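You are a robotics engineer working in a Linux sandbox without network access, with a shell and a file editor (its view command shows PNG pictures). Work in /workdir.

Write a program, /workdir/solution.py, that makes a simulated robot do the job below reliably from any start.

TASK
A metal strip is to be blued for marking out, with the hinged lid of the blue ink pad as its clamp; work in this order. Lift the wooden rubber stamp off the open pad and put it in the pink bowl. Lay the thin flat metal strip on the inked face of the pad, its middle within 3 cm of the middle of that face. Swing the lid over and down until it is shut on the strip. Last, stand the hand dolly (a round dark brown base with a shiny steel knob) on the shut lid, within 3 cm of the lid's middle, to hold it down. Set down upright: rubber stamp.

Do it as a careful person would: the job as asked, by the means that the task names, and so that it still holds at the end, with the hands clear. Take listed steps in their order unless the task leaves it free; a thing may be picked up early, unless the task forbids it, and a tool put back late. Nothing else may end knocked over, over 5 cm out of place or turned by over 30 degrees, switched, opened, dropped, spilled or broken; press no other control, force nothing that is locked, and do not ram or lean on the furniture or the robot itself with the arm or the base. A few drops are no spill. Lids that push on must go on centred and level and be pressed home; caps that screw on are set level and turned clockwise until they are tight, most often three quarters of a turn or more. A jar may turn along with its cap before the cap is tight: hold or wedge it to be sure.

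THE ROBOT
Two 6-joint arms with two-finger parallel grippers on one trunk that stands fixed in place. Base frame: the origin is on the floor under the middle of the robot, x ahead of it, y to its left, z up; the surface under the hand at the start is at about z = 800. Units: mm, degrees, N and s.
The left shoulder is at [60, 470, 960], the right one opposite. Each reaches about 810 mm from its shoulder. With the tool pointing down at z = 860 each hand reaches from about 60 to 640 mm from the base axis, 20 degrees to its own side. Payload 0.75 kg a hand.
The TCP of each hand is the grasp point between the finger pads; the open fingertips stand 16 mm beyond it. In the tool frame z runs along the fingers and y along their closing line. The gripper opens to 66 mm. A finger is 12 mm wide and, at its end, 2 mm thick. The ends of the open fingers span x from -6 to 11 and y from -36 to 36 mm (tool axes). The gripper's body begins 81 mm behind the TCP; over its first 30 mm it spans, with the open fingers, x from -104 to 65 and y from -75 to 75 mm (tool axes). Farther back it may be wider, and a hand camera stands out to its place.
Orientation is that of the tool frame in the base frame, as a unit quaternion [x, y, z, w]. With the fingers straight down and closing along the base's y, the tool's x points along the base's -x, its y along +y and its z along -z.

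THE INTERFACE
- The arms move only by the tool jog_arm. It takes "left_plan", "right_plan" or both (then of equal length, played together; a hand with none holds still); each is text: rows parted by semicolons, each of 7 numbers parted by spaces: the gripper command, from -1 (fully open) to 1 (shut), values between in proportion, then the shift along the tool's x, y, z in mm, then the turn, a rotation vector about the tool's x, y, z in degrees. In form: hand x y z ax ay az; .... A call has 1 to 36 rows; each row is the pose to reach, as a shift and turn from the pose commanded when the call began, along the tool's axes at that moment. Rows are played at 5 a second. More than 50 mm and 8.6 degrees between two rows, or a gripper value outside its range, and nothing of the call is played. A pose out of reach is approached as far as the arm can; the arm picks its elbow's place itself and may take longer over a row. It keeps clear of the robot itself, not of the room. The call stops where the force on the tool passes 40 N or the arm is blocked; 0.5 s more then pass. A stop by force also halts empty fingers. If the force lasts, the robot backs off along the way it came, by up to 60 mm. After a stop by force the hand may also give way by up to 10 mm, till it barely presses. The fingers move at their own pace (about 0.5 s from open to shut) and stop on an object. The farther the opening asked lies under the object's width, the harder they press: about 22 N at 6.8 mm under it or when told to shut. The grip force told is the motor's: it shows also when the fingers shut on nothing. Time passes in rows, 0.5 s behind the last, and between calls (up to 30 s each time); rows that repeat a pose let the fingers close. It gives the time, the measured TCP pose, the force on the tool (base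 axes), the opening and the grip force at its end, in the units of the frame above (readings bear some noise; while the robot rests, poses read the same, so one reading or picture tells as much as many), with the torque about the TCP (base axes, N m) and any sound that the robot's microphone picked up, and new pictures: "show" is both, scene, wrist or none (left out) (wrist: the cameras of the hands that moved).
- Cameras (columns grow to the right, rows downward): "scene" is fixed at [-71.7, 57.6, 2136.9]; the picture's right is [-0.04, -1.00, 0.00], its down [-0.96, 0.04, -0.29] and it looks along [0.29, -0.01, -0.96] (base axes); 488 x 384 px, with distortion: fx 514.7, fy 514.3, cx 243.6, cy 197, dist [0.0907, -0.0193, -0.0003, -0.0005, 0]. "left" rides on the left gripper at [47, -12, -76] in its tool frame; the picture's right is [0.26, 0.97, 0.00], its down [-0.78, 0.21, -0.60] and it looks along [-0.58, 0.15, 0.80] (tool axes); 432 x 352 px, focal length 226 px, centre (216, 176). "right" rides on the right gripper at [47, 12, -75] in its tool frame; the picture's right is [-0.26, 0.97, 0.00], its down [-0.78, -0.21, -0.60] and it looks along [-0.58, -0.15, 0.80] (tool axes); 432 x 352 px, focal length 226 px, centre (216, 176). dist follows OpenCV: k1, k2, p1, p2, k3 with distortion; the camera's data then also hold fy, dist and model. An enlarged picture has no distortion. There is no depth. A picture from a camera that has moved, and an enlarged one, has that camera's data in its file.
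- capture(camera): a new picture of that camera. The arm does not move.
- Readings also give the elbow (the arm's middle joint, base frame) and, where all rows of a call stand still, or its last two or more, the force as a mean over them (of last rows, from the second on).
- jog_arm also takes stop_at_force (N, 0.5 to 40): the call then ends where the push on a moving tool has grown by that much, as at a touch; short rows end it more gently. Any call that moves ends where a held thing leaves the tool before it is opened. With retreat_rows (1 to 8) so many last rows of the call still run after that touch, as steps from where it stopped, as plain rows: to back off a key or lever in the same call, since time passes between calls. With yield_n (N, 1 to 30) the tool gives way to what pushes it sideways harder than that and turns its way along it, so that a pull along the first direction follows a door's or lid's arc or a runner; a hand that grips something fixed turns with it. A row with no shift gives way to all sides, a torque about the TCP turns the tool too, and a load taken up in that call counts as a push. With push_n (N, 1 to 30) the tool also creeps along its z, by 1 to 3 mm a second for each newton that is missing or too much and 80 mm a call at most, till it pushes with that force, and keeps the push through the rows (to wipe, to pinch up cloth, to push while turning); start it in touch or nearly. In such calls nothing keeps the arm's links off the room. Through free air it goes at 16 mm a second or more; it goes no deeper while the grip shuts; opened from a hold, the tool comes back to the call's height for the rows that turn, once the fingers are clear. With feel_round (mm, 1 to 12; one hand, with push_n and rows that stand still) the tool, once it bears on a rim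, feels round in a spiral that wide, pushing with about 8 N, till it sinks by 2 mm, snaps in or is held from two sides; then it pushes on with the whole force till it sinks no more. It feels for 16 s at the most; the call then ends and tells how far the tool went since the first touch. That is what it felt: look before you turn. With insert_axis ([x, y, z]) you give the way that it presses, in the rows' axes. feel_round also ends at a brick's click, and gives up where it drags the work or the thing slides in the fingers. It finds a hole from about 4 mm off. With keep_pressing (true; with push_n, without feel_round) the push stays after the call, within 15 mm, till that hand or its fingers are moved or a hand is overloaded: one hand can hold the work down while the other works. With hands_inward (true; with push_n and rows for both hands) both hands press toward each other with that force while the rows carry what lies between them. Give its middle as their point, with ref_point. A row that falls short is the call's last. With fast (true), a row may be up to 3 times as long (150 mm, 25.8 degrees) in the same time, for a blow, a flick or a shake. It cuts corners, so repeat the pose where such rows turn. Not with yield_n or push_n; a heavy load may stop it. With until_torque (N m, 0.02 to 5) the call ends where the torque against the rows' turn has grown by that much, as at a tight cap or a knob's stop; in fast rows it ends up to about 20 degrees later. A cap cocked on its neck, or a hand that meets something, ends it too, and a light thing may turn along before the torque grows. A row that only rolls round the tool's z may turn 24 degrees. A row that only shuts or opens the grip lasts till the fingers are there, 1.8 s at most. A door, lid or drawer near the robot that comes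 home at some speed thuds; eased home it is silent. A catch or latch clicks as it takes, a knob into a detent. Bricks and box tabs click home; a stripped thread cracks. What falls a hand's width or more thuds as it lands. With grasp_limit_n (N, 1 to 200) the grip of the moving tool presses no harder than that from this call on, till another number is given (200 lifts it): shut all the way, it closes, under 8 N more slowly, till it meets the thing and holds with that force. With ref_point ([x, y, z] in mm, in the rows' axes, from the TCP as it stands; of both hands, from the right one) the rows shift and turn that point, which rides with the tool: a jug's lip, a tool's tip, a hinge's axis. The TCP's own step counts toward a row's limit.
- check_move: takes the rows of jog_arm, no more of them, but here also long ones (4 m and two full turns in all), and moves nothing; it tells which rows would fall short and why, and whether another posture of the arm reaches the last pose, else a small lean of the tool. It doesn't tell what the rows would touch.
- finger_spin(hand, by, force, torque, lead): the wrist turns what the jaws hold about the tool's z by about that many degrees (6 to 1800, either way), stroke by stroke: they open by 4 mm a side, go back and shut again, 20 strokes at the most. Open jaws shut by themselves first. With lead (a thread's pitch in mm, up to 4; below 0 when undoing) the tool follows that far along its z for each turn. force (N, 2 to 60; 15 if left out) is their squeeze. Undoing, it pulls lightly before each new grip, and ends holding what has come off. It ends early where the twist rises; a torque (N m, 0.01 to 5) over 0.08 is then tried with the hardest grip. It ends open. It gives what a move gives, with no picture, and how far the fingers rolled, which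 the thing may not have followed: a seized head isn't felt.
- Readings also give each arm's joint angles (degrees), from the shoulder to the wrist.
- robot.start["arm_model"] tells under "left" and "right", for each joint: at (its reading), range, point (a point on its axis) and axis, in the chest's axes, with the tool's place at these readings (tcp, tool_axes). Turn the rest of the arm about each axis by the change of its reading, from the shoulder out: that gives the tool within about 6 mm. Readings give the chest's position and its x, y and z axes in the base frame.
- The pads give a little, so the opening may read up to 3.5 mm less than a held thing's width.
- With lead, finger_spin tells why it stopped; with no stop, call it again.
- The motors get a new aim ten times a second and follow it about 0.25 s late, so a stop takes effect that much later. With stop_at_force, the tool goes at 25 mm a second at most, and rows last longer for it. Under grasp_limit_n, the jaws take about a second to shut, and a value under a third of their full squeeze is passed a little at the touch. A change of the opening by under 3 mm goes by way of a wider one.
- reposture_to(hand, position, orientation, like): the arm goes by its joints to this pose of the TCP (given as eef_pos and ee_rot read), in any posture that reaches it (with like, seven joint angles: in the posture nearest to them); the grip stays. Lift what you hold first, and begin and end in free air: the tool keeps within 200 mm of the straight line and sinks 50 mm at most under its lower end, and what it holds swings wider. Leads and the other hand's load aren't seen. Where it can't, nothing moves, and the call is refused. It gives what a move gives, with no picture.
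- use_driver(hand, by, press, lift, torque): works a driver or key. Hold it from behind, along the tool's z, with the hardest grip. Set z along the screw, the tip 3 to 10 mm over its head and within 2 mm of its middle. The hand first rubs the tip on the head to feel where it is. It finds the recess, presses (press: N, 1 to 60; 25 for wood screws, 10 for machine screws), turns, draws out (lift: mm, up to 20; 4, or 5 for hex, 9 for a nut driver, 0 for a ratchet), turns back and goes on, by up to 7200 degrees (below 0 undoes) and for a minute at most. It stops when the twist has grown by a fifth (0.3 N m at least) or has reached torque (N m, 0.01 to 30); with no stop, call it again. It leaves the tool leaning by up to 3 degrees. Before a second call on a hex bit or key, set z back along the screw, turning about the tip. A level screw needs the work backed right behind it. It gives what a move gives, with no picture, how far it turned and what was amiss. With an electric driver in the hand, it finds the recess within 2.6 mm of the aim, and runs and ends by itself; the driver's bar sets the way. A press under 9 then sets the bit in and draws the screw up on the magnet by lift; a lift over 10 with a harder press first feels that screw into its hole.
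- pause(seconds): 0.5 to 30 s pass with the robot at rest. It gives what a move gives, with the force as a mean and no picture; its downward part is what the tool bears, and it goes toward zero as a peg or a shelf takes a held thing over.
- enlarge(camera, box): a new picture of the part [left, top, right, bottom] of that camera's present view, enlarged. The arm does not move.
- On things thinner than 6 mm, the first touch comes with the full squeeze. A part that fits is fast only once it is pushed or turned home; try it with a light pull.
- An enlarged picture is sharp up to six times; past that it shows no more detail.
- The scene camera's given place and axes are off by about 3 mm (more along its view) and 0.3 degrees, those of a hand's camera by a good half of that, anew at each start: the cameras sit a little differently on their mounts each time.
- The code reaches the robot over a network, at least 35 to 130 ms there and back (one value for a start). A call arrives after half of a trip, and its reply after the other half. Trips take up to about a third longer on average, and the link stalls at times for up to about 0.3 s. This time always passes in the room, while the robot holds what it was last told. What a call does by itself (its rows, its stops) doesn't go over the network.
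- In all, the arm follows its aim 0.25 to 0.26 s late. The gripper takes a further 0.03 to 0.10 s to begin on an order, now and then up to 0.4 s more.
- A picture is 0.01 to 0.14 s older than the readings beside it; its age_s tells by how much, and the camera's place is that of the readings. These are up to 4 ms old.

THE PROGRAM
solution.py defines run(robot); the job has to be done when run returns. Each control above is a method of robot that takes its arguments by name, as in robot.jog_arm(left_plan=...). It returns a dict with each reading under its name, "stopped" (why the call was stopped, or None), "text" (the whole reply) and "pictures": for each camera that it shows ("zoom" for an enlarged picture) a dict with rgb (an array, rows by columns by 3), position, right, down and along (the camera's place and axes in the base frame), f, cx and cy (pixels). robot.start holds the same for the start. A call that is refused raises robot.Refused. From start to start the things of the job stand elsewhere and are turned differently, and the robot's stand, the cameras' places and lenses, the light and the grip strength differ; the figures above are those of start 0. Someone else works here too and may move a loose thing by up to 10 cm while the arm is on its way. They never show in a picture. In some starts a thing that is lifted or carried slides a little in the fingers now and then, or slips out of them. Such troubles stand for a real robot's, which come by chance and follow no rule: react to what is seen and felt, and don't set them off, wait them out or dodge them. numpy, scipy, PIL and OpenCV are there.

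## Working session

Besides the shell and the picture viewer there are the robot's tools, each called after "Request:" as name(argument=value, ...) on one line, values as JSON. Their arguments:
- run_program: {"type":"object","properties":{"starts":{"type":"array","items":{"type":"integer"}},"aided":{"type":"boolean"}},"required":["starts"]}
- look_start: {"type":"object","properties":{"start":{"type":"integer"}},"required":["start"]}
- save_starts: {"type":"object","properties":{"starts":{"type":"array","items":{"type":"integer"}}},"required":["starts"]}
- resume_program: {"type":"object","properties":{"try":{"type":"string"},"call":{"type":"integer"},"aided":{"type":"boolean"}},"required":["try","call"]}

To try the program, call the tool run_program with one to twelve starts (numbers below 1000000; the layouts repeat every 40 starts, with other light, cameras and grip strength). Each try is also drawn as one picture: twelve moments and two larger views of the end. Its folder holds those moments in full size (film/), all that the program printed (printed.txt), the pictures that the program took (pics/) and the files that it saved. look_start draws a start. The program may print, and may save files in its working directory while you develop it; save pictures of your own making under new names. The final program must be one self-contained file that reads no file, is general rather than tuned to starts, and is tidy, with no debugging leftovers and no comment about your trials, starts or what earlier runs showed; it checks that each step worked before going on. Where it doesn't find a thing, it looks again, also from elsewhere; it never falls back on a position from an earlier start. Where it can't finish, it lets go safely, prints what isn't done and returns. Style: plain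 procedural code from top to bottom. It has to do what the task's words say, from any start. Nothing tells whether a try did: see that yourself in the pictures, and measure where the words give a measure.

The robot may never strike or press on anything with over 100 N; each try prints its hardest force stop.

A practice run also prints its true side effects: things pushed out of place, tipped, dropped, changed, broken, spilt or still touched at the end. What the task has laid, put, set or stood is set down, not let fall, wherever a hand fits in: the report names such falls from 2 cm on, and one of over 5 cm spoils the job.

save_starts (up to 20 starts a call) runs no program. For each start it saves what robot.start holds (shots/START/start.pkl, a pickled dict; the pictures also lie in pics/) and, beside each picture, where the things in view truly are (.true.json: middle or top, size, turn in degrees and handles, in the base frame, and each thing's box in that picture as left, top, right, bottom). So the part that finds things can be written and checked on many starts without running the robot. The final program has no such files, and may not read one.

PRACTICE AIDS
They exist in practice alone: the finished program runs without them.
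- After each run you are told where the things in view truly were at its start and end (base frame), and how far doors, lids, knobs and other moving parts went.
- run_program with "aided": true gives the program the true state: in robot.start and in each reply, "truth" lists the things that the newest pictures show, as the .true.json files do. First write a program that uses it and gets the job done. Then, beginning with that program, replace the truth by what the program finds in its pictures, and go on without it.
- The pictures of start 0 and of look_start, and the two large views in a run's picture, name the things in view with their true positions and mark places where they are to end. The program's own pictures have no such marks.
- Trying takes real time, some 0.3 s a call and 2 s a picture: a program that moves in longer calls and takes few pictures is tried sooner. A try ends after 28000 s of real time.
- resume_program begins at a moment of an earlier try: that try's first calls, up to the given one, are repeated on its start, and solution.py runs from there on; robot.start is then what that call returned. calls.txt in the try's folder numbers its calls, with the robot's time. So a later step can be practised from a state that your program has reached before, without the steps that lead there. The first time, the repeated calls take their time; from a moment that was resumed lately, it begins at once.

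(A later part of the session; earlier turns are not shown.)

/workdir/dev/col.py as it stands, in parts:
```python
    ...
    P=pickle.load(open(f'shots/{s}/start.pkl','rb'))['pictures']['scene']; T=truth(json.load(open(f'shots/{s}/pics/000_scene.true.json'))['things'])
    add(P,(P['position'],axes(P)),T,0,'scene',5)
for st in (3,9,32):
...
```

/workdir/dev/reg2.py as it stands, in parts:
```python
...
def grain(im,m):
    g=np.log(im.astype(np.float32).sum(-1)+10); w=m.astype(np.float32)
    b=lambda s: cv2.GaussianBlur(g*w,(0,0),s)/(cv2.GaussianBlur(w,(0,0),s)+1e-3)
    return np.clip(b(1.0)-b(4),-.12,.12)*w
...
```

```bash
cd /workdir; mkdir -p src; cat > src/1_vision.py <<'E'
"""Blue a metal strip in the ink pad: stamp into the bowl, strip onto the pad, lid shut, dolly on top.

The scene camera finds the things and maps the table's grain. The hand cameras are located on
that map, which tells where the soft arms truly are. Units are mm, degrees and N, in the base frame.
"""
import cv2
import numpy as np
from scipy.optimize import least_squares
from scipy.spatial.transform import Rotation

TABLE = 800.0
UP = np.array([0.0, 0.0, 1.0])


# ---------------------------------------------------------------- shapes

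def turn(vector):
    """Rotation matrix of a rotation vector in degrees."""
    return Rotation.from_rotvec(np.asarray(vector, float), degrees=True).as_matrix()


def turn_of(matrix):
    return Rotation.from_matrix(matrix).as_rotvec(degrees=True)


def heading(vector):
    return np.degrees(np.arctan2(vector[1], vector[0]))


def flat_distance(a, b):
    return float(np.hypot(a[0] - b[0], a[1] - b[1]))


def box(xs, ys, zs):
    return np.array([[x, y, z] for x in xs for y in ys for z in zs], float)


def turned(*profile):
    """Points of a convex body of revolution, from (radius, height) pairs."""
    a = np.radians(np.arange(0, 360, 15))
    return np.vstack([np.c_[r * np.cos(a), r * np.sin(a), np.full(len(a), z)] for r, z in profile])


# Each thing is a list of convex parts (colour, points), with its origin in the middle of its foot.
SHAPES = {
    "stamp": [("orange", box((-14.5, 14.5), (-30.5, 30.5), (4, 21))),
              ("orange", turned((9, 21), (6.5, 38))),
              ("orange", turned((6.5, 38), (8, 49))),
              ("orange", turned((8, 49), (12.5, 57), (14, 63), (12.5, 70), (7.5, 75), (0, 76.5)))],
    "dolly": [("brown", turned((30, 0), (30, 14), (26, 18))),
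              ("brown", turned((13, 18), (13, 38))),
              ("steel", turned((13, 38), (18, 46), (18, 53), (12, 61), (0, 63)))],
    "strip": [("steel", box((-8, 8), (-25, 25), (0, 3)))],
    "bowl": [("pink", turned((48, 0), (83, 56)))],
    "pad": [("blue", box((-34, 34), (-53, 53), (11, 13)))],
}
HINGE = np.array([37.0, 0.0, 11.0])
LID_LENGTH, LID_THICK = 73.0, 9.0
LID = box((-71, -3), (-53, 53), (LID_THICK - 2, LID_THICK))


def make_thing(kind, place, axes=np.eye(3), lid=0.0):
    return {"kind": kind, "p": np.array(place, float), "R": axes, "lid": lid}


def on_lid(pad, points, angle=None):
    """Base coordinates of points given from the hinge, in the axes of the shut lid."""
    swing = turn([0, pad["lid"] if angle is None else angle, 0])
    return pad["p"] + (HINGE + np.asarray(points, float) @ swing.T) @ pad["R"].T


def parts_of(thing):
    parts = [(colour, thing["p"] + points @ thing["R"].T) for colour, points in SHAPES[thing["kind"]]]
    if thing["kind"] == "pad":
        parts.append(("blue", on_lid(thing, LID)))
    return parts


# ---------------------------------------------------------------- pictures

# Mean and spread of (log brightness, log red/green, log blue/green), relative to the table's wood.
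COLOURS = {
    "wood": ((-0.10, 0.00, 0.00), (0.45, 0.035, 0.04)),
    "blue": ((-1.05, -0.35, 0.80), (0.45, 0.12, 0.22)),
    "brown": ((-1.10, 0.15, 0.06), (0.35, 0.07, 0.08)),
    "orange": ((-0.20, 0.10, -0.16), (0.40, 0.05, 0.06)),
    "pink": ((0.25, 0.04, 0.22), (0.30, 0.07, 0.045)),
    "steel": ((0.20, -0.15, 0.20), (0.45, 0.04, 0.06)),
    "black": ((-1.45, -0.14, 0.20), (0.35, 0.09, 0.12)),
}


def make_view(picture, tint=None):
    """A picture's camera, its colours relative to the wood, and each pixel's colour class."""
    logs = np.log(cv2.GaussianBlur(picture["rgb"].astype(np.float32), (0, 0), 0.7) + 6)
    tone = np.dstack([logs[..., 1], logs[..., 0] - logs[..., 1], logs[..., 2] - logs[..., 1]])
    woody = (tone[..., 0] > 4.1) & (tone[..., 1] > 0.08) & (tone[..., 1] < 0.45) & (tone[..., 2] < -0.13)
    if tint is not None:
        woody &= np.linalg.norm(tone[..., 1:] - tint, axis=-1) < 0.08
    if woody.sum() > 300:
        wood = np.median(tone[woody], axis=0)
    else:
        wood = np.r_[4.9, (0.2, -0.29) if tint is None else tint]
    tone = (tone - wood).astype(np.float32)
    odds = {name: (1 + (((tone - np.float32(mean)) / np.float32(spread)) ** 2).sum(-1) / 8) ** -5.5
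            for name, (mean, spread) in COLOURS.items()}
    total = sum(odds.values()) + 1e-7
    axes = np.array([picture["right"], picture["down"], picture["along"]], float).T
    return {"p": np.array(picture["position"], float), "R": Rotation.from_matrix(axes).as_matrix(),
            "f": np.array([picture["f"], picture.get("fy", picture["f"])]),
            "centre": np.array([picture["cx"], picture["cy"]]) - 0.5, "dist": picture.get("dist"),
            "rgb": picture["rgb"], "tone": tone, "tint": wood[1:],
            "is": {name: value / total for name, value in odds.items()}}


def project(view, points):
    """Pixels of base points; those behind the camera land far outside the picture."""
    local = (points - view["p"]) @ view["R"]
    xy = np.where(local[..., 2:] > 5, local[..., :2] / np.maximum(local[..., 2:], 5), 20.0)
    if view["dist"] is not None:
        k1, k2, p1, p2, k3 = view["dist"]
        x, y = xy[..., 0], xy[..., 1]
        r2 = np.minimum(x * x + y * y, 1.0)
        tangential = np.stack([2 * p1 * x * y + p2 * (r2 + 2 * x * x), p1 * (r2 + 2 * y * y) + 2 * p2 * x * y], -1)
        xy = xy * (1 + r2 * (k1 + r2 * (k2 + r2 * k3)))[..., None] + tangential
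    return xy * view["f"] + view["centre"]


def sample(image, pixels):
    return cv2.remap(image, pixels.astype(np.float32), None, cv2.INTER_LINEAR)


def in_picture(view, pixels, margin=0):
    size = np.array(view["rgb"].shape[1::-1])
    return ((pixels >= margin) & (pixels <= size - 1 - margin)).all(-1)


def level_grid(corner, size, step, height):
    x, y = np.meshgrid(corner[0] + np.arange(0, size[0], step), corner[1] + np.arange(0, size[1], step))
    return np.dstack([x, y, np.full(x.shape, float(height))])


# ---------------------------------------------------------------- finding things

def outline(view, thing):
    """Points along the thing's visible outline: (base points, outward normals in pixels, part numbers)."""
    parts = parts_of(thing)
    hulls = []
    for colour, points in parts:
        pixels = project(view, points)
        order = cv2.convexHull(pixels.astype(np.float32), returnPoints=False).ravel()
        sides = np.roll(pixels[order], -1, 0) - pixels[order]
        lengths = np.linalg.norm(sides, axis=1) + 1e-9
        normals = np.c_[sides[:, 1], -sides[:, 0]] / lengths[:, None]
        hulls.append((points[order], pixels[order], normals, lengths))
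    spacing = max(1.5, sum(hull[3].sum() for hull in hulls) / 200)
    depth = [np.linalg.norm(points.mean(0) - view["p"]) for colour, points in parts]
    result = []
    for i, (corners, pixels, normals, lengths) in enumerate(hulls):
        ends = np.cumsum(lengths)
        along = np.arange(spacing / 2, ends[-1], spacing)
        side = np.searchsorted(ends, along)
        share = (1 - (ends[side] - along) / lengths[side])[:, None]
        points = corners[side] * (1 - share) + np.roll(corners, -1, 0)[side] * share
        seen = np.ones(len(points), bool)
        beyond = project(view, points) + normals[side]
        for j, other in enumerate(hulls):
            if j != i and (parts[j][0] == parts[i][0] or depth[j] < depth[i]):
                seen &= ((beyond[:, None] - other[1]) * other[2]).sum(-1).max(1) > 0
        result.append((points[seen], normals[side][seen], np.full(seen.sum(), i)))
    return [np.concatenate(column) for column in zip(*result)]


def edges_near(view, thing, reach):
    """For each outline point the best edge within reach (pixels): its offset and its strength."""
    points, normals, part = outline(view, thing)
    pixels = project(view, points)
    keep = in_picture(view, pixels, 3)
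    shown = keep.mean() if len(keep) else 0.0
    if keep.sum() < 8:
        return None
    points, normals, part, pixels = points[keep], normals[keep], part[keep], pixels[keep]
    steps = np.arange(-reach - 3, reach + 3.25, 0.5)
    lines = pixels[:, None] + steps[:, None] * normals[:, None]
    tone = sample(view["tone"], lines) / np.float32([0.35, 0.1, 0.1])
    own = np.zeros(lines.shape[:2], np.float32)
    for i, (colour, _) in enumerate(parts_of(thing)):
        if (part == i).any():
            own[part == i] = sample(view["is"][colour], lines[part == i])
    change = np.linalg.norm(tone[:, 8:-4] - tone[:, 4:-8], axis=-1)
    inner = (own[:, :-12] + own[:, 2:-10]) / 2
    outer = (own[:, 12:] + own[:, 10:-2]) / 2
    strength = change / (change + 0.7) * np.sqrt(inner * (1 - outer))
    offsets = steps[6:-6]
    best = np.argmax(strength * (change + 0.1) ** 0.5 * np.exp(-0.5 * (offsets / (reach + 1)) ** 2), axis=1)
    return points, normals, part, offsets[best], strength[np.arange(len(best)), best], shown


def fit(view, thing, slack, reaches=(8, 5, 3, 2, 2)):
    """Move the thing's outline onto the picture's edges.

    slack holds how far x, y, z, the turns about them and the lid may be off. The result's
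    "match" is the share of its outline that lies on edges of the right colour.
    """
    slack = np.maximum(np.array(slack, float), 1e-3)
    thing, moved = dict(thing, match=0.0), np.zeros(7)
    for reach in reaches:
        edges = edges_near(view, thing, reach)
        if edges is None:
            return thing
        points, normals, part, offsets, strength, _ = edges
        arm = np.radians(points - thing["p"] - thing["R"][:, 2] * 40 * (slack[3] > 0.01))
        swing = np.cross(thing["R"][:, 1], np.radians(points - on_lid(thing, [0, 0, 0]))) * (part == 1)[:, None]
        motions = np.array([*np.broadcast_to(np.eye(3)[:, None], (3, *points.shape)),
                            *[np.cross(axis, arm) for axis in np.eye(3)], swing])
        slopes = ((project(view, points + motions) - project(view, points)) * normals).sum(-1).T
        step = np.zeros(7)
        for _ in range(4):
            weight = strength ** 2 / (1 + ((offsets - slopes @ step) / (0.35 * reach)) ** 2) / reach
            step = np.linalg.solve(slopes.T @ (slopes * weight[:, None]) + np.diag(slack ** -2.0),
                                   slopes.T @ (weight * offsets) - moved / slack ** 2)
        moved += step
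        middle = thing["R"][:, 2] * 40 * (slack[3] > 0.01)
        thing["p"] = thing["p"] + step[:3] + middle - turn(step[3:6]) @ middle
        thing["R"] = turn(step[3:6]) @ thing["R"]
        thing["lid"] = float(np.clip(thing["lid"] + step[6], 0, 170))
    edges = edges_near(view, thing, 1)
    if edges is not None:
        thing["match"] = float(np.minimum(edges[4] / 0.5, 1).mean() * min(1.0, edges[5] / 0.5))
    return thing


def spots(view, colour, height, radius, count):
    """The places on the table where a patch of this colour and size stands out most."""
    grid = level_grid((120, -480), (760, 1000), 3, height)
    shown = sample(view["is"][colour], project(view, grid))
    response = cv2.GaussianBlur(shown, (0, 0), radius / 6) - cv2.GaussianBlur(shown, (0, 0), radius / 2)
    peaks = np.argwhere((response >= cv2.dilate(response, np.ones((9, 9)))) & (response > 0.04))
    peaks = sorted(map(tuple, peaks), key=lambda peak: -response[peak])
    return [grid[peak][:2] for peak in peaks[:count]]


def guesses(view, kind, foot):
    """Poses in which a thing of this kind, standing at height foot, might be in the view."""
    if kind == "bowl":
        return [make_thing(kind, [*xy, foot]) for xy in spots(view, "pink", foot + 50, 90, 3)]
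    if kind == "dolly":
        return [make_thing(kind, [*xy, foot]) for xy in
                spots(view, "brown", foot + 15, 40, 4) + spots(view, "steel", foot + 52, 18, 8)]
    if kind == "strip":
        return [make_thing(kind, [*xy, foot], turn(UP * yaw))
                for xy in spots(view, "steel", foot + 3, 16, 14) for yaw in range(0, 180, 30)]
    if kind == "stamp":
        return [make_thing(kind, [*xy, foot], turn(UP * yaw))
                for xy in spots(view, "orange", foot + 30, 28, 3) for yaw in range(0, 180, 30)]
    return [make_thing(kind, np.r_[xy, foot] - turn(UP * yaw)[:, 0] * (20 if lid > 90 else 0), turn(UP * yaw), lid)
            for xy in spots(view, "blue", foot + 25, 80, 1) for yaw in range(0, 360, 20) for lid in (0, 60, 120)]


def slack_of(kind, shift):
    """How a thing that rests on a level surface is free to differ from a guess."""
    return [shift, shift, 0, 0, 0, 0 if kind in ("bowl", "dolly") else 25, 30 if kind == "pad" else 0]


def search(view, kind, foot):
    """The best match for a thing of this kind anywhere in the view, or None."""
    found = [fit(view, guess, slack_of(kind, 30), (10, 6, 3)) for guess in guesses(view, kind, foot)]
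    found = sorted(found, key=lambda thing: -thing["match"])[:4]
    found = [fit(view, thing, slack_of(kind, 10), (3, 2, 2)) for thing in found]
    return max(found, key=lambda thing: thing["match"], default=None)
E
cat > dev/tv.py <<'E'
import sys,json,pickle,time; exec(open('src/1_vision.py').read())
np.set_printoptions(suppress=True,linewidth=200,precision=1)
N={'pad':'ink pad','stamp':'rubber stamp','strip':'aluminium offcut','dolly':'hand dolly','bowl':'pink bowl'}
for s in map(int,sys.argv[1:]):
    P=pickle.load(open(f'shots/{s}/start.pkl','rb'))['pictures']['scene']; T={t['name']:t.get('centre',t.get('top')) for t in json.load(open(f'shots/{s}/pics/000_scene.true.json'))['things']}
    t0=time.time(); v=make_view(P); o=f'{s:2d}'; off=None
    for k in N:
        t=search(v,k,813 if k=='stamp' else 800)
        if t is None: o+=f' {k} none';continue
        e=t['p'][:2]-T[N[k]][:2] if N[k] in T else np.zeros(2)*np.nan
        if off is None: off=e
        else: e=e-off
        o+=f" | {k} {e[0]:.1f},{e[1]:.1f} m{t['match']:.2f}"+(f" y{(heading(t['R'][:,0])+90)%(360 if k=='pad' else 180)-90:.0f}" if k in('pad','stamp','strip') else '')+(f" l{t['lid']:.0f}" if k=='pad' else '')
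    print(o,f'{time.time()-t0:.1f}s')
E
python3 dev/tv.py $(seq 0 39)
```

```text
 0 | pad 70.4,-5.2 m0.84 y181 l100 | stamp -66.3,-0.4 m0.87 y-0 | strip -68.8,-0.7 m0.99 y-2 | dolly -68.3,-0.9 m0.85 | bowl -68.8,0.0 m1.00 0.7s
 1 | pad -0.5,5.8 m0.99 y-0 l116 | stamp 1.2,0.4 m0.93 y0 | strip 1.0,-0.4 m1.00 y-0 | dolly 0.9,-0.9 m0.93 | bowl 2.6,-0.0 m0.80 0.7s
 2 | pad -2.9,-2.1 m1.00 y-0 l121 | stamp 0.6,0.4 m0.93 y-1 | strip 0.5,-0.4 m1.00 y-0 | dolly 0.9,-0.7 m0.90 | bowl 0.6,2.3 m1.00 0.7s
 3 | pad -1.2,4.9 m0.98 y0 l122 | stamp 1.1,-0.2 m0.94 y-1 | strip 1.6,-1.0 m1.00 y-1 | dolly 0.5,0.5 m0.74 | bowl 0.6,-0.0 m1.00 0.7s
 4 | pad -5.2,-0.5 m0.97 y0 l122 | stamp 1.2,0.2 m0.95 y-1 | strip 1.8,1.1 m1.00 y0 | dolly -1.1,-1.7 m0.89 | bowl 0.7,-0.8 m1.00 0.7s
 5 | pad -3.0,2.3 m0.95 y-1 l122 | stamp 0.9,0.4 m0.96 y-1 | strip 2.1,-0.5 m1.00 y-0 | dolly -0.3,-0.1 m0.94 | bowl 1.6,-0.1 m0.94 0.7s
 6 | pad -3.2,1.1 m1.00 y1 l121 | stamp 1.3,0.5 m0.94 y-0 | strip 1.5,0.5 m0.99 y-0 | dolly 1.1,0.2 m0.89 | bowl 2.2,0.4 m1.00 0.7s
 7 | pad -2.3,0.9 m1.00 y-0 l121 | stamp 1.0,0.4 m0.92 y-0 | strip -0.1,-0.4 m1.00 y0 | dolly 0.5,-1.3 m0.77 | bowl 1.9,3.6 m1.00 0.7s
 8 | pad -0.0,0.7 m1.00 y0 l120 | stamp 0.8,0.0 m0.97 y1 | strip 1.3,-1.4 m0.99 y-0 | dolly 1.0,-0.4 m1.00 | bowl 2.4,2.4 m1.00 0.7s
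 9 | pad -2.5,-2.0 m1.00 y-0 l121 | stamp 0.7,0.4 m0.94 y-0 | strip 1.5,-0.1 m1.00 y0 | dolly -0.5,-0.6 m0.93 | bowl 2.7,-1.8 m0.94 0.7s
10 | pad 42.0,10.7 m0.90 y181 l0 | stamp -39.3,-0.6 m0.96 y0 | strip -39.1,-0.2 m0.99 y-0 | dolly -39.8,-0.8 m0.89 | bowl -40.3,-0.4 m1.00 0.6s
11 | pad 3.6,0.7 m0.95 y-1 l121 | stamp 1.1,0.4 m0.94 y-2 | strip 1.9,-1.6 m1.00 y-0 | dolly 0.5,1.3 m0.94 | bowl -0.3,1.6 m1.00 0.7s
12 | pad -2.6,1.7 m1.00 y-1 l121 | stamp 1.3,0.8 m0.94 y-0 | strip 1.2,-1.2 m0.99 y2 | dolly 1.9,0.7 m0.91 | bowl 0.1,3.4 m1.00 0.7s
13 | pad 0.9,-1.9 m0.91 y-1 l121 | stamp 0.7,0.3 m0.98 y-1 | strip 0.6,0.0 m1.00 y0 | dolly 1.9,-0.6 m0.88 | bowl 2.3,2.8 m1.00 0.7s
14 | pad 1.9,-1.7 m0.90 y-0 l121 | stamp 0.8,0.6 m0.95 y0 | strip 0.6,0.9 m1.00 y0 | dolly 0.9,-1.2 m0.88 | bowl 1.5,2.5 m1.00 0.7s
15 | pad -8.7,-2.1 m0.97 y0 l122 | stamp 0.9,0.1 m0.97 y0 | strip 0.4,-0.1 m1.00 y-0 | dolly 0.7,-0.3 m0.96 | bowl 0.7,1.1 m1.00 0.7s
16 | pad -7.0,-0.5 m0.96 y-0 l122 | stamp 1.0,0.3 m0.95 y-0 | strip 0.8,-0.0 m1.00 y-0 | dolly 0.7,-0.9 m0.86 | bowl 0.2,0.9 m0.99 0.7s
17 | pad -8.6,-4.4 m0.92 y-1 l122 | stamp 1.5,0.4 m0.97 y-1 | strip 1.0,0.3 m1.00 y0 | dolly 1.1,-0.6 m0.94 | bowl 3.6,2.6 m1.00 0.7s
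18 | pad 1.3,-1.5 m0.93 y1 l120 | stamp 0.8,0.3 m0.95 y0 | strip 0.5,-0.3 m1.00 y0 | dolly 1.4,0.4 m0.96 | bowl 1.3,0.3 m0.98 0.7s
19 | pad 5.1,-7.5 m0.98 y1 l119 | stamp 2.1,-0.1 m0.90 y-1 | strip 1.3,1.0 m1.00 y0 | dolly 1.3,-1.8 m0.88 | bowl 4.7,0.3 m0.71 0.7s
20 | pad 39.3,3.0 m0.89 y1 l0 | stamp -38.0,-1.8 m0.96 y1 | strip -37.9,-1.6 m0.97 y-1 | dolly -37.9,-1.7 m0.89 | bowl -36.0,-1.3 m0.99 0.7s
21 | pad -3.7,0.8 m0.89 y1 l122 | stamp 0.7,-0.1 m0.96 y0 | strip 1.4,-0.6 m0.99 y1 | dolly 0.9,-0.5 m0.93 | bowl 2.7,-2.2 m0.76 0.7s
22 | pad -1.9,0.5 m1.00 y-1 l121 | stamp 0.8,0.5 m0.94 y-0 | strip 1.7,-0.1 m1.00 y-0 | dolly 0.2,0.4 m0.92 | bowl -0.7,0.8 m1.00 0.7s
23 | pad 0.6,-3.1 m0.94 y0 l122 | stamp 0.5,-0.3 m0.92 y-0 | strip 1.7,-0.5 m1.00 y-1 | dolly 1.2,-1.0 m0.86 | bowl 2.6,0.8 m1.00 0.7s
24 | pad -8.5,-4.1 m0.91 y-1 l121 | stamp 2.0,0.6 m0.81 y-1 | strip 2.9,-1.1 m1.00 y-1 | dolly -0.1,1.1 m0.72 | bowl -0.5,1.0 m0.85 0.7s
25 | pad 46.4,-7.0 m0.89 y181 l4 | stamp -42.1,-0.4 m0.94 y-0 | strip -41.8,-1.7 m0.99 y2 | dolly -41.5,-1.5 m0.47 | bowl -27.5,-25.0 m0.39 0.7s
26 | pad -0.4,1.6 m0.99 y-1 l116 | stamp 1.2,-0.0 m0.93 y-1 | strip 1.8,-0.5 m1.00 y-0 | dolly 0.7,-1.1 m0.96 | bowl 0.3,1.9 m1.00 0.7s
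27 | pad -3.4,2.7 m0.89 y0 l122 | stamp 1.7,-0.4 m0.86 y0 | strip 2.1,-1.2 m1.00 y1 | dolly 1.9,0.0 m0.87 | bowl 0.4,2.4 m0.91 0.7s
28 | pad 4.9,2.0 m0.89 y1 l121 | stamp 0.6,0.1 m0.94 y2 | strip 1.9,-1.1 m0.99 y-1 | dolly 1.1,1.7 m0.94 | bowl -1.4,1.5 m1.00 0.7s
29 | pad 1.5,-3.2 m1.00 y-1 l121 | stamp 1.6,0.6 m0.94 y-0 | strip 1.8,-0.6 m1.00 y0 | dolly 1.7,-0.2 m0.89 | bowl 1.0,2.3 m1.00 0.7s
30 | pad 33.9,4.5 m0.92 y179 l0 | stamp -33.9,0.7 m0.95 y-0 | strip -32.8,0.9 m0.99 y0 | dolly -33.7,-0.7 m0.84 | bowl -32.0,-2.6 m0.74 0.7s
31 | pad -4.7,-4.6 m0.80 y-0 l120 | stamp 2.5,0.1 m0.88 y3 | strip 0.9,-0.2 m1.00 y-0 | dolly 1.1,-1.9 m0.86 | bowl -0.1,0.7 m1.00 0.6s
32 | pad 3.6,2.7 m0.92 y0 l122 | stamp 0.3,0.1 m0.91 y-1 | strip 1.2,-0.8 m1.00 y1 | dolly 1.5,-0.0 m0.88 | bowl -0.5,1.0 m1.00 0.7s
33 | pad 60.8,9.0 m0.82 y12 l0 | stamp -63.7,-6.1 m0.96 y-2 | strip -64.7,-6.1 m1.00 y-0 | dolly -65.3,-6.6 m0.89 | bowl -68.0,-6.6 m0.83 0.7s
34 | pad -0.2,-3.9 m0.97 y-0 l122 | stamp 1.3,0.0 m0.94 y-1 | strip -297.2,-452.0 m0.84 y32 | dolly -0.4,0.2 m0.85 | bowl 1.4,-3.2 m0.92 0.7s
35 | pad 39.3,-3.2 m0.90 y-6 l0 | stamp -40.6,3.6 m0.92 y-4 | strip -40.8,1.9 m1.00 y1 | dolly -40.3,2.8 m0.93 | bowl -41.0,5.5 m1.00 0.6s
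36 | pad 21.1,-25.4 m0.76 y83 l55 | stamp -19.7,21.5 m0.96 y1 | strip -19.6,20.6 m1.00 y-0 | dolly -19.9,21.0 m0.96 | bowl -21.2,24.3 m1.00 0.7s
37 | pad 3.0,-2.3 m1.00 y0 l120 | stamp 1.3,-0.0 m0.97 y0 | strip 0.9,11.8 m0.71 y-0 | dolly 0.8,-0.9 m0.91 | bowl 1.0,1.8 m0.86 0.7s
38 | pad -1.6,2.5 m0.98 y-1 l122 | stamp 0.7,0.6 m0.93 y-1 | strip 0.4,0.2 m1.00 y-0 | dolly 0.2,-1.5 m0.95 | bowl 1.8,1.4 m1.00 0.7s
39 | pad -3.3,-1.9 m1.00 y0 l119 | stamp 2.1,0.1 m0.94 y-1 | strip 1.1,-0.0 m0.99 y-0 | dolly 1.2,-0.6 m0.72 | bowl 0.4,1.6 m0.93 0.7s
```

```bash
cd /workdir; python3 - <<'E'
s=open('src/1_vision.py').read()
a=s.index('def edges_near'); b=s.index('def fit(')
s=s[:a]+'''def edges_near(view, thing, reach):
    """For each outline point in the picture, the best edge within reach (pixels) of it."""
    points, normals, part = outline(view, thing)
    pixels = project(view, points)
    keep = in_picture(view, pixels, 3)
    if keep.sum() < 8:
        return None
    points, normals, part, pixels = points[keep], normals[keep], part[keep], pixels[keep]
    steps = np.arange(-reach - 3, reach + 3.25, 0.5)
    lines = pixels[:, None] + steps[:, None] * normals[:, None]
    tone = sample(view["tone"], lines) / np.float32([0.35, 0.1, 0.1])
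    own = np.zeros(lines.shape[:2], np.float32)
    for i, (colour, _) in enumerate(parts_of(thing)):
        if (part == i).any():
            own[part == i] = sample(view["is"][colour], lines[part == i])
    change = np.linalg.norm(tone[:, 8:-4] - tone[:, 4:-8], axis=-1)
    inner = (own[:, :-12] + own[:, 2:-10]) / 2
    outer = (own[:, 12:] + own[:, 10:-2]) / 2
    strength = change / (change + 0.7) * np.sqrt(inner * (1 - outer))
    offsets = steps[6:-6]
    best = np.argmax(strength * (change + 0.1) ** 0.5 * np.exp(-0.5 * (offsets / (reach + 1)) ** 2), axis=1)
    hidden = sum(sample(view["is"][colour], lines[:, :1])[:, 0] for colour in HIDDEN_BY[thing["kind"]])
    return {"points": points, "normals": normals, "part": part, "offset": offsets[best],
            "strength": strength[np.arange(len(best)), best], "hidden": hidden, "framed": keep.mean(),
            "around": lines[:, -1:]}


def silhouette(view, thing):
    mask = np.zeros(view["rgb"].shape[:2], np.uint8)
    for _, points in parts_of(thing):
        cv2.fillConvexPoly(mask, cv2.convexHull(project(view, points).round().astype(np.int32)), 1)
    return mask > 0


def match_of(view, thing):
    """How well the picture bears out the thing's pose, from 0 to 1."""
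    edges = edges_near(view, thing, 1)
    if edges is None:
        return 0.0
    on_edge = np.minimum(edges["strength"] / 0.5, 1)
    counts = 1 - edges["hidden"] * (1 - on_edge)
    shown = counts.mean() * edges["framed"]
    match = on_edge.sum() / (counts.sum() + 1e-6) * (0.75 + 0.25 * shown) * min(1.0, shown / 0.5)
    if thing["kind"] == "strip":
        beside = sum(sample(view["is"][colour], edges["around"]) for colour in ("wood", "blue", "pink", "brown"))
        match *= min(1.0, beside.mean() / 0.7)
    if thing["kind"] == "pad":
        blue = view["is"]["blue"] > 0.6
        covered = cv2.dilate(silhouette(view, thing).astype(np.uint8), np.ones((3, 3))) > 0
        near = silhouette(view, make_thing("pad", thing["p"], thing["R"] * [3, 2, 1]))
        match *= ((blue & covered).sum() / ((blue & (near | covered)).sum() + 1)) ** 2
    return float(match)


'''+s[b:]
a=s.index('def fit('); b=s.index('def spots')
s=s[:a]+'''def fit(view, thing, slack, reaches=(8, 5, 3, 2, 2)):
    """Move the thing's outline onto the picture's edges, and rate the match.

    slack tells how far x, y, z, the turns about them and the lid's angle may be off.
    """
    slack = np.maximum(np.array(slack, float), 1e-3)
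    thing, moved = dict(thing), np.zeros(7)
    for reach in reaches:
        edges = edges_near(view, thing, reach)
        if edges is None:
            break
        points, offsets = edges["points"], edges["offset"]
        pivot = thing["R"] @ GRIP_POINT[thing["kind"]]
        swing = np.cross(thing["R"][:, 1], np.radians(points - on_lid(thing, [0, 0, 0])))
        motions = np.array([*np.broadcast_to(np.eye(3)[:, None], (3, *points.shape)),
                            *[np.cross(axis, np.radians(points - thing["p"] - pivot)) for axis in np.eye(3)],
                            swing * (edges["part"] == 1)[:, None]])
        slopes = ((project(view, points + motions) - project(view, points)) * edges["normals"]).sum(-1).T
        step = np.zeros(7)
        for _ in range(4):
            weight = edges["strength"] ** 2 / (1 + ((offsets - slopes @ step) / (0.35 * reach)) ** 2) / reach
            step = np.linalg.solve(slopes.T @ (slopes * weight[:, None]) + np.diag(slack ** -2.0),
                                   slopes.T @ (weight * offsets) - moved / slack ** 2)
        moved += step
        thing["p"] = thing["p"] + step[:3] + pivot - turn(step[3:6]) @ pivot
        thing["R"] = turn(step[3:6]) @ thing["R"]
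        thing["lid"] = float(np.clip(thing["lid"] + step[6], 0, 170))
    return dict(thing, match=match_of(view, thing))


'''+s[b:]
s=s.replace('''HINGE = np''','''GRIP_POINT = {"stamp": UP * 62, "dolly": UP * 49, "strip": UP * 0, "bowl": UP * 0, "pad": UP * 0}
HIDDEN_BY = {"stamp": ("black", "pink"), "dolly": ("black",), "strip": ("black", "blue", "brown"),
             "bowl": ("black", "orange", "blue"), "pad": ("orange", "steel", "brown")}
HINGE = np''')
s=s.replace('''for yaw in range(0, 360, 20) for lid in (0, 60, 120)]''','''for yaw in range(0, 360, 20) for lid in (0, 60, 120)]''')
s=s.replace('''np.r_[xy, foot] - turn(UP * yaw)[:, 0] * (20 if lid > 90 else 0), turn(UP * yaw), lid)
            for xy in spots(view, "blue", foot + 25, 80, 1) for yaw in range(0, 360, 20) for lid in (0, 60, 120)]''','''np.r_[xy, foot] - turn(UP * yaw)[:, 0] * back, turn(UP * yaw), lid)
            for xy in spots(view, "blue", foot + 25, 80, 1) for yaw in range(0, 360, 20)
            for lid, back in ((0, 0), (60, 0), (120, 15), (120, 30))]''')
s+='''

# ---------------------------------------------------------------- locating a hand camera

MAP_CORNER, MAP_SIZE = (120, -480), (760, 1000)
MAP_GRID = level_grid(MAP_CORNER, MAP_SIZE, 1, TABLE)


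def grain_seen(view):
    """The table's grain as the view shows it, on the map's grid, and where that is valid."""
    bare = (view["is"]["wood"] > 0.3).astype(np.uint8)
    bare = cv2.erode(cv2.morphologyEx(bare, cv2.MORPH_CLOSE, np.ones((7, 7))), np.ones((7, 7)))
    pixels = project(view, MAP_GRID)
    rays = MAP_GRID - view["p"]
    sharp = (rays ** 2).sum(-1) / np.abs(rays[..., 2]) < 3.3 * view["f"][0]
    valid = (sample(bare.astype(np.float32), pixels) > 0.99) & sharp
    level = np.log(sample(view["rgb"].astype(np.float32).sum(-1), pixels) + 10)
    weight = valid.astype(np.float32)
    fine, coarse = (cv2.GaussianBlur(level * weight, (0, 0), width) / (cv2.GaussianBlur(weight, (0, 0), width) + 1e-3)
                    for width in (1, 4))
    return np.clip(fine - coarse, -0.12, 0.12) * weight, valid


def match_patches(grain_map, view, reach):
    """Table points as the view places them, where the map has them, and how sure each axis is."""
    grain, valid = grain_seen(view)
    half, seen, mapped, sure = 18, [], [], []
    usable = (cv2.blur(np.float32(valid), (37, 37)) > 0.65) & (cv2.blur(np.float32(grain_map != 0), (37, 37)) > 0.5)
    edge = half + reach
    for y, x in np.argwhere(usable[edge:-edge:12, edge:-edge:12]) * 12 + edge:
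        score = cv2.matchTemplate(grain_map[y - edge:y + edge + 1, x - edge:x + edge + 1],
                                  grain[y - half:y + half + 1, x - half:x + half + 1], cv2.TM_CCORR_NORMED)
        _, top, _, (i, j) = cv2.minMaxLoc(score)
        if top > 0.4 and 0 < min(i, j) and max(i, j) < 2 * reach:
            before = np.array([score[j, i - 1], score[j - 1, i]])
            after = np.array([score[j, i + 1], score[j + 1, i]])
            bend = 2 * top - before - after + 1e-6
            seen.append(MAP_GRID[y, x])
            mapped.append(MAP_GRID[y, x, :2] + [i - reach, j - reach] + (after - before) / (2 * bend))
            sure.append(np.minimum(np.sqrt(bend / 0.1), 1))
    return np.array(seen), np.array(mapped), np.array(sure)


def locate_camera(grain_map, view):
    """The view with its camera moved to where its grain fits the map, or None."""
    moved = np.zeros(6)
    located = view
    for reach, scales in ((28, (10, 4, 2)), (8, (1.5, 0.5)), (4, (1.0, 0.5))):
        seen, mapped, sure = match_patches(grain_map, located, reach)
        if len(seen) < 15:
            return None
        rays = (seen - located["p"]) @ located["R"]

        def misses(change):
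            place, way = view["p"] + change[:3], rays @ (turn(change[3:]) @ view["R"]).T
            return ((place + way * (TABLE - place[2]) / way[:, 2:])[:, :2] - mapped) * sure

        for scale in scales:
            prior = scale / np.array([30, 30, 30, 10, 10, 10])
            moved = least_squares(lambda change: np.r_[misses(change).ravel(), change * prior],
                                  moved, loss="cauchy", f_scale=scale).x
        located = dict(view, p=view["p"] + moved[:3], R=turn(moved[3:]) @ view["R"])
        agree = np.linalg.norm(misses(moved), axis=1) < 0.7
    trusted = agree.sum() >= 25 and agree.mean() > 0.6
    plausible = np.linalg.norm(moved[:3]) < 30 and np.linalg.norm(moved[3:]) < 9
    return dict(located, support=int(agree.sum())) if trusted and plausible else None
'''
s=s.replace("level_grid((120, -480), (760, 1000), 3, height)","level_grid(MAP_CORNER, MAP_SIZE, 3, height)")
s=s.replace('''MAP_CORNER, MAP_SIZE = (120, -480), (760, 1000)
''','').replace('''UP = np.array([0.0, 0.0, 1.0])
''','''UP = np.array([0.0, 0.0, 1.0])
MAP_CORNER, MAP_SIZE = (120, -480), (760, 1000)
''')
open('src/1_vision.py','w').write(s)
E
python3 dev/tv.py 0 10 20 25 30 31 33 34 35 36 37 14 24
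```

```text
 0 | pad 0.2,-5.8 m0.85 y0 l120 | stamp 3.9,0.3 m0.90 y-0 | strip 1.3,-0.0 m0.99 y-2 | dolly 1.9,-0.3 m0.85 | bowl 1.3,0.7 m1.00 0.8s
10 | pad 1.7,10.2 m0.89 y0 l121 | stamp 1.1,-0.2 m0.97 y1 | strip 1.3,0.2 m0.99 y-0 | dolly 0.6,-0.4 m0.90 | bowl 0.1,0.1 m0.95 0.8s
20 | pad 0.7,1.8 m0.81 y1 l121 | stamp 0.6,-0.7 m0.97 y1 | strip 0.6,-0.5 m0.97 y-1 | dolly 0.7,-0.5 m0.89 | bowl 2.5,-0.1 m0.99 0.8s
25 | pad 3.4,-7.4 m0.94 y0 l117 | stamp 1.0,0.0 m0.94 y-0 | strip 1.2,-1.2 m0.99 y2 | dolly 1.5,-1.0 m0.55 | bowl 15.6,-24.5 m0.39 0.8s
30 | pad -0.5,4.8 m0.93 y-1 l122 | stamp 0.6,0.4 m0.95 y-0 | strip 1.7,0.6 m0.99 y0 | dolly 0.7,-1.0 m0.84 | bowl 2.5,-2.9 m0.70 0.8s
31 | pad -4.7,-4.6 m0.85 y-0 l120 | stamp 2.6,0.1 m0.91 y3 | strip 0.9,-0.2 m1.00 y-0 | dolly 1.1,-1.9 m0.86 | bowl -0.0,0.7 m1.00 0.8s
33 | pad -6.0,2.2 m0.99 y1 l119 | stamp 3.2,0.6 m0.97 y-2 | strip 2.1,0.7 m1.00 y-0 | dolly 1.5,0.1 m0.89 | bowl -1.1,0.1 m0.88 0.8s
34 | pad -0.2,-3.8 m0.96 y-0 l122 | stamp 1.3,-0.0 m0.95 y-1 | strip 1.7,10.7 m0.72 y-1 | dolly -0.4,0.2 m0.85 | bowl 1.3,-3.2 m0.92 0.8s
35 | pad -2.1,0.4 m0.81 y-1 l116 | stamp 0.8,0.0 m0.92 y-4 | strip 0.6,-1.6 m1.00 y1 | dolly 1.2,-0.8 m0.93 | bowl 0.4,2.0 m1.00 0.8s
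36 | pad 0.8,-2.4 m0.86 y-1 l115 | stamp 0.6,-1.5 m0.97 y1 | strip 0.8,-2.5 m1.00 y-0 | dolly 0.4,-2.0 m0.96 | bowl -0.9,1.3 m1.00 0.8s
37 | pad 3.0,-2.4 m1.00 y0 l120 | stamp 1.2,0.1 m0.98 y-0 | strip 1.2,-0.3 m0.90 y2 | dolly 0.8,-0.8 m0.98 | bowl 1.0,1.9 m0.93 0.8s
14 | pad 1.9,-1.7 m0.93 y-0 l121 | stamp 0.9,0.6 m0.96 y0 | strip 0.6,0.9 m1.00 y0 | dolly 0.9,-1.2 m0.88 | bowl 1.5,2.5 m1.00 0.8s
24 | pad -8.4,-4.1 m0.93 y-0 l121 | stamp 2.0,0.5 m0.83 y-1 | strip 2.9,-1.1 m1.00 y-1 | dolly -0.2,1.1 m0.82 | bowl -0.5,0.9 m0.89 0.8s
```

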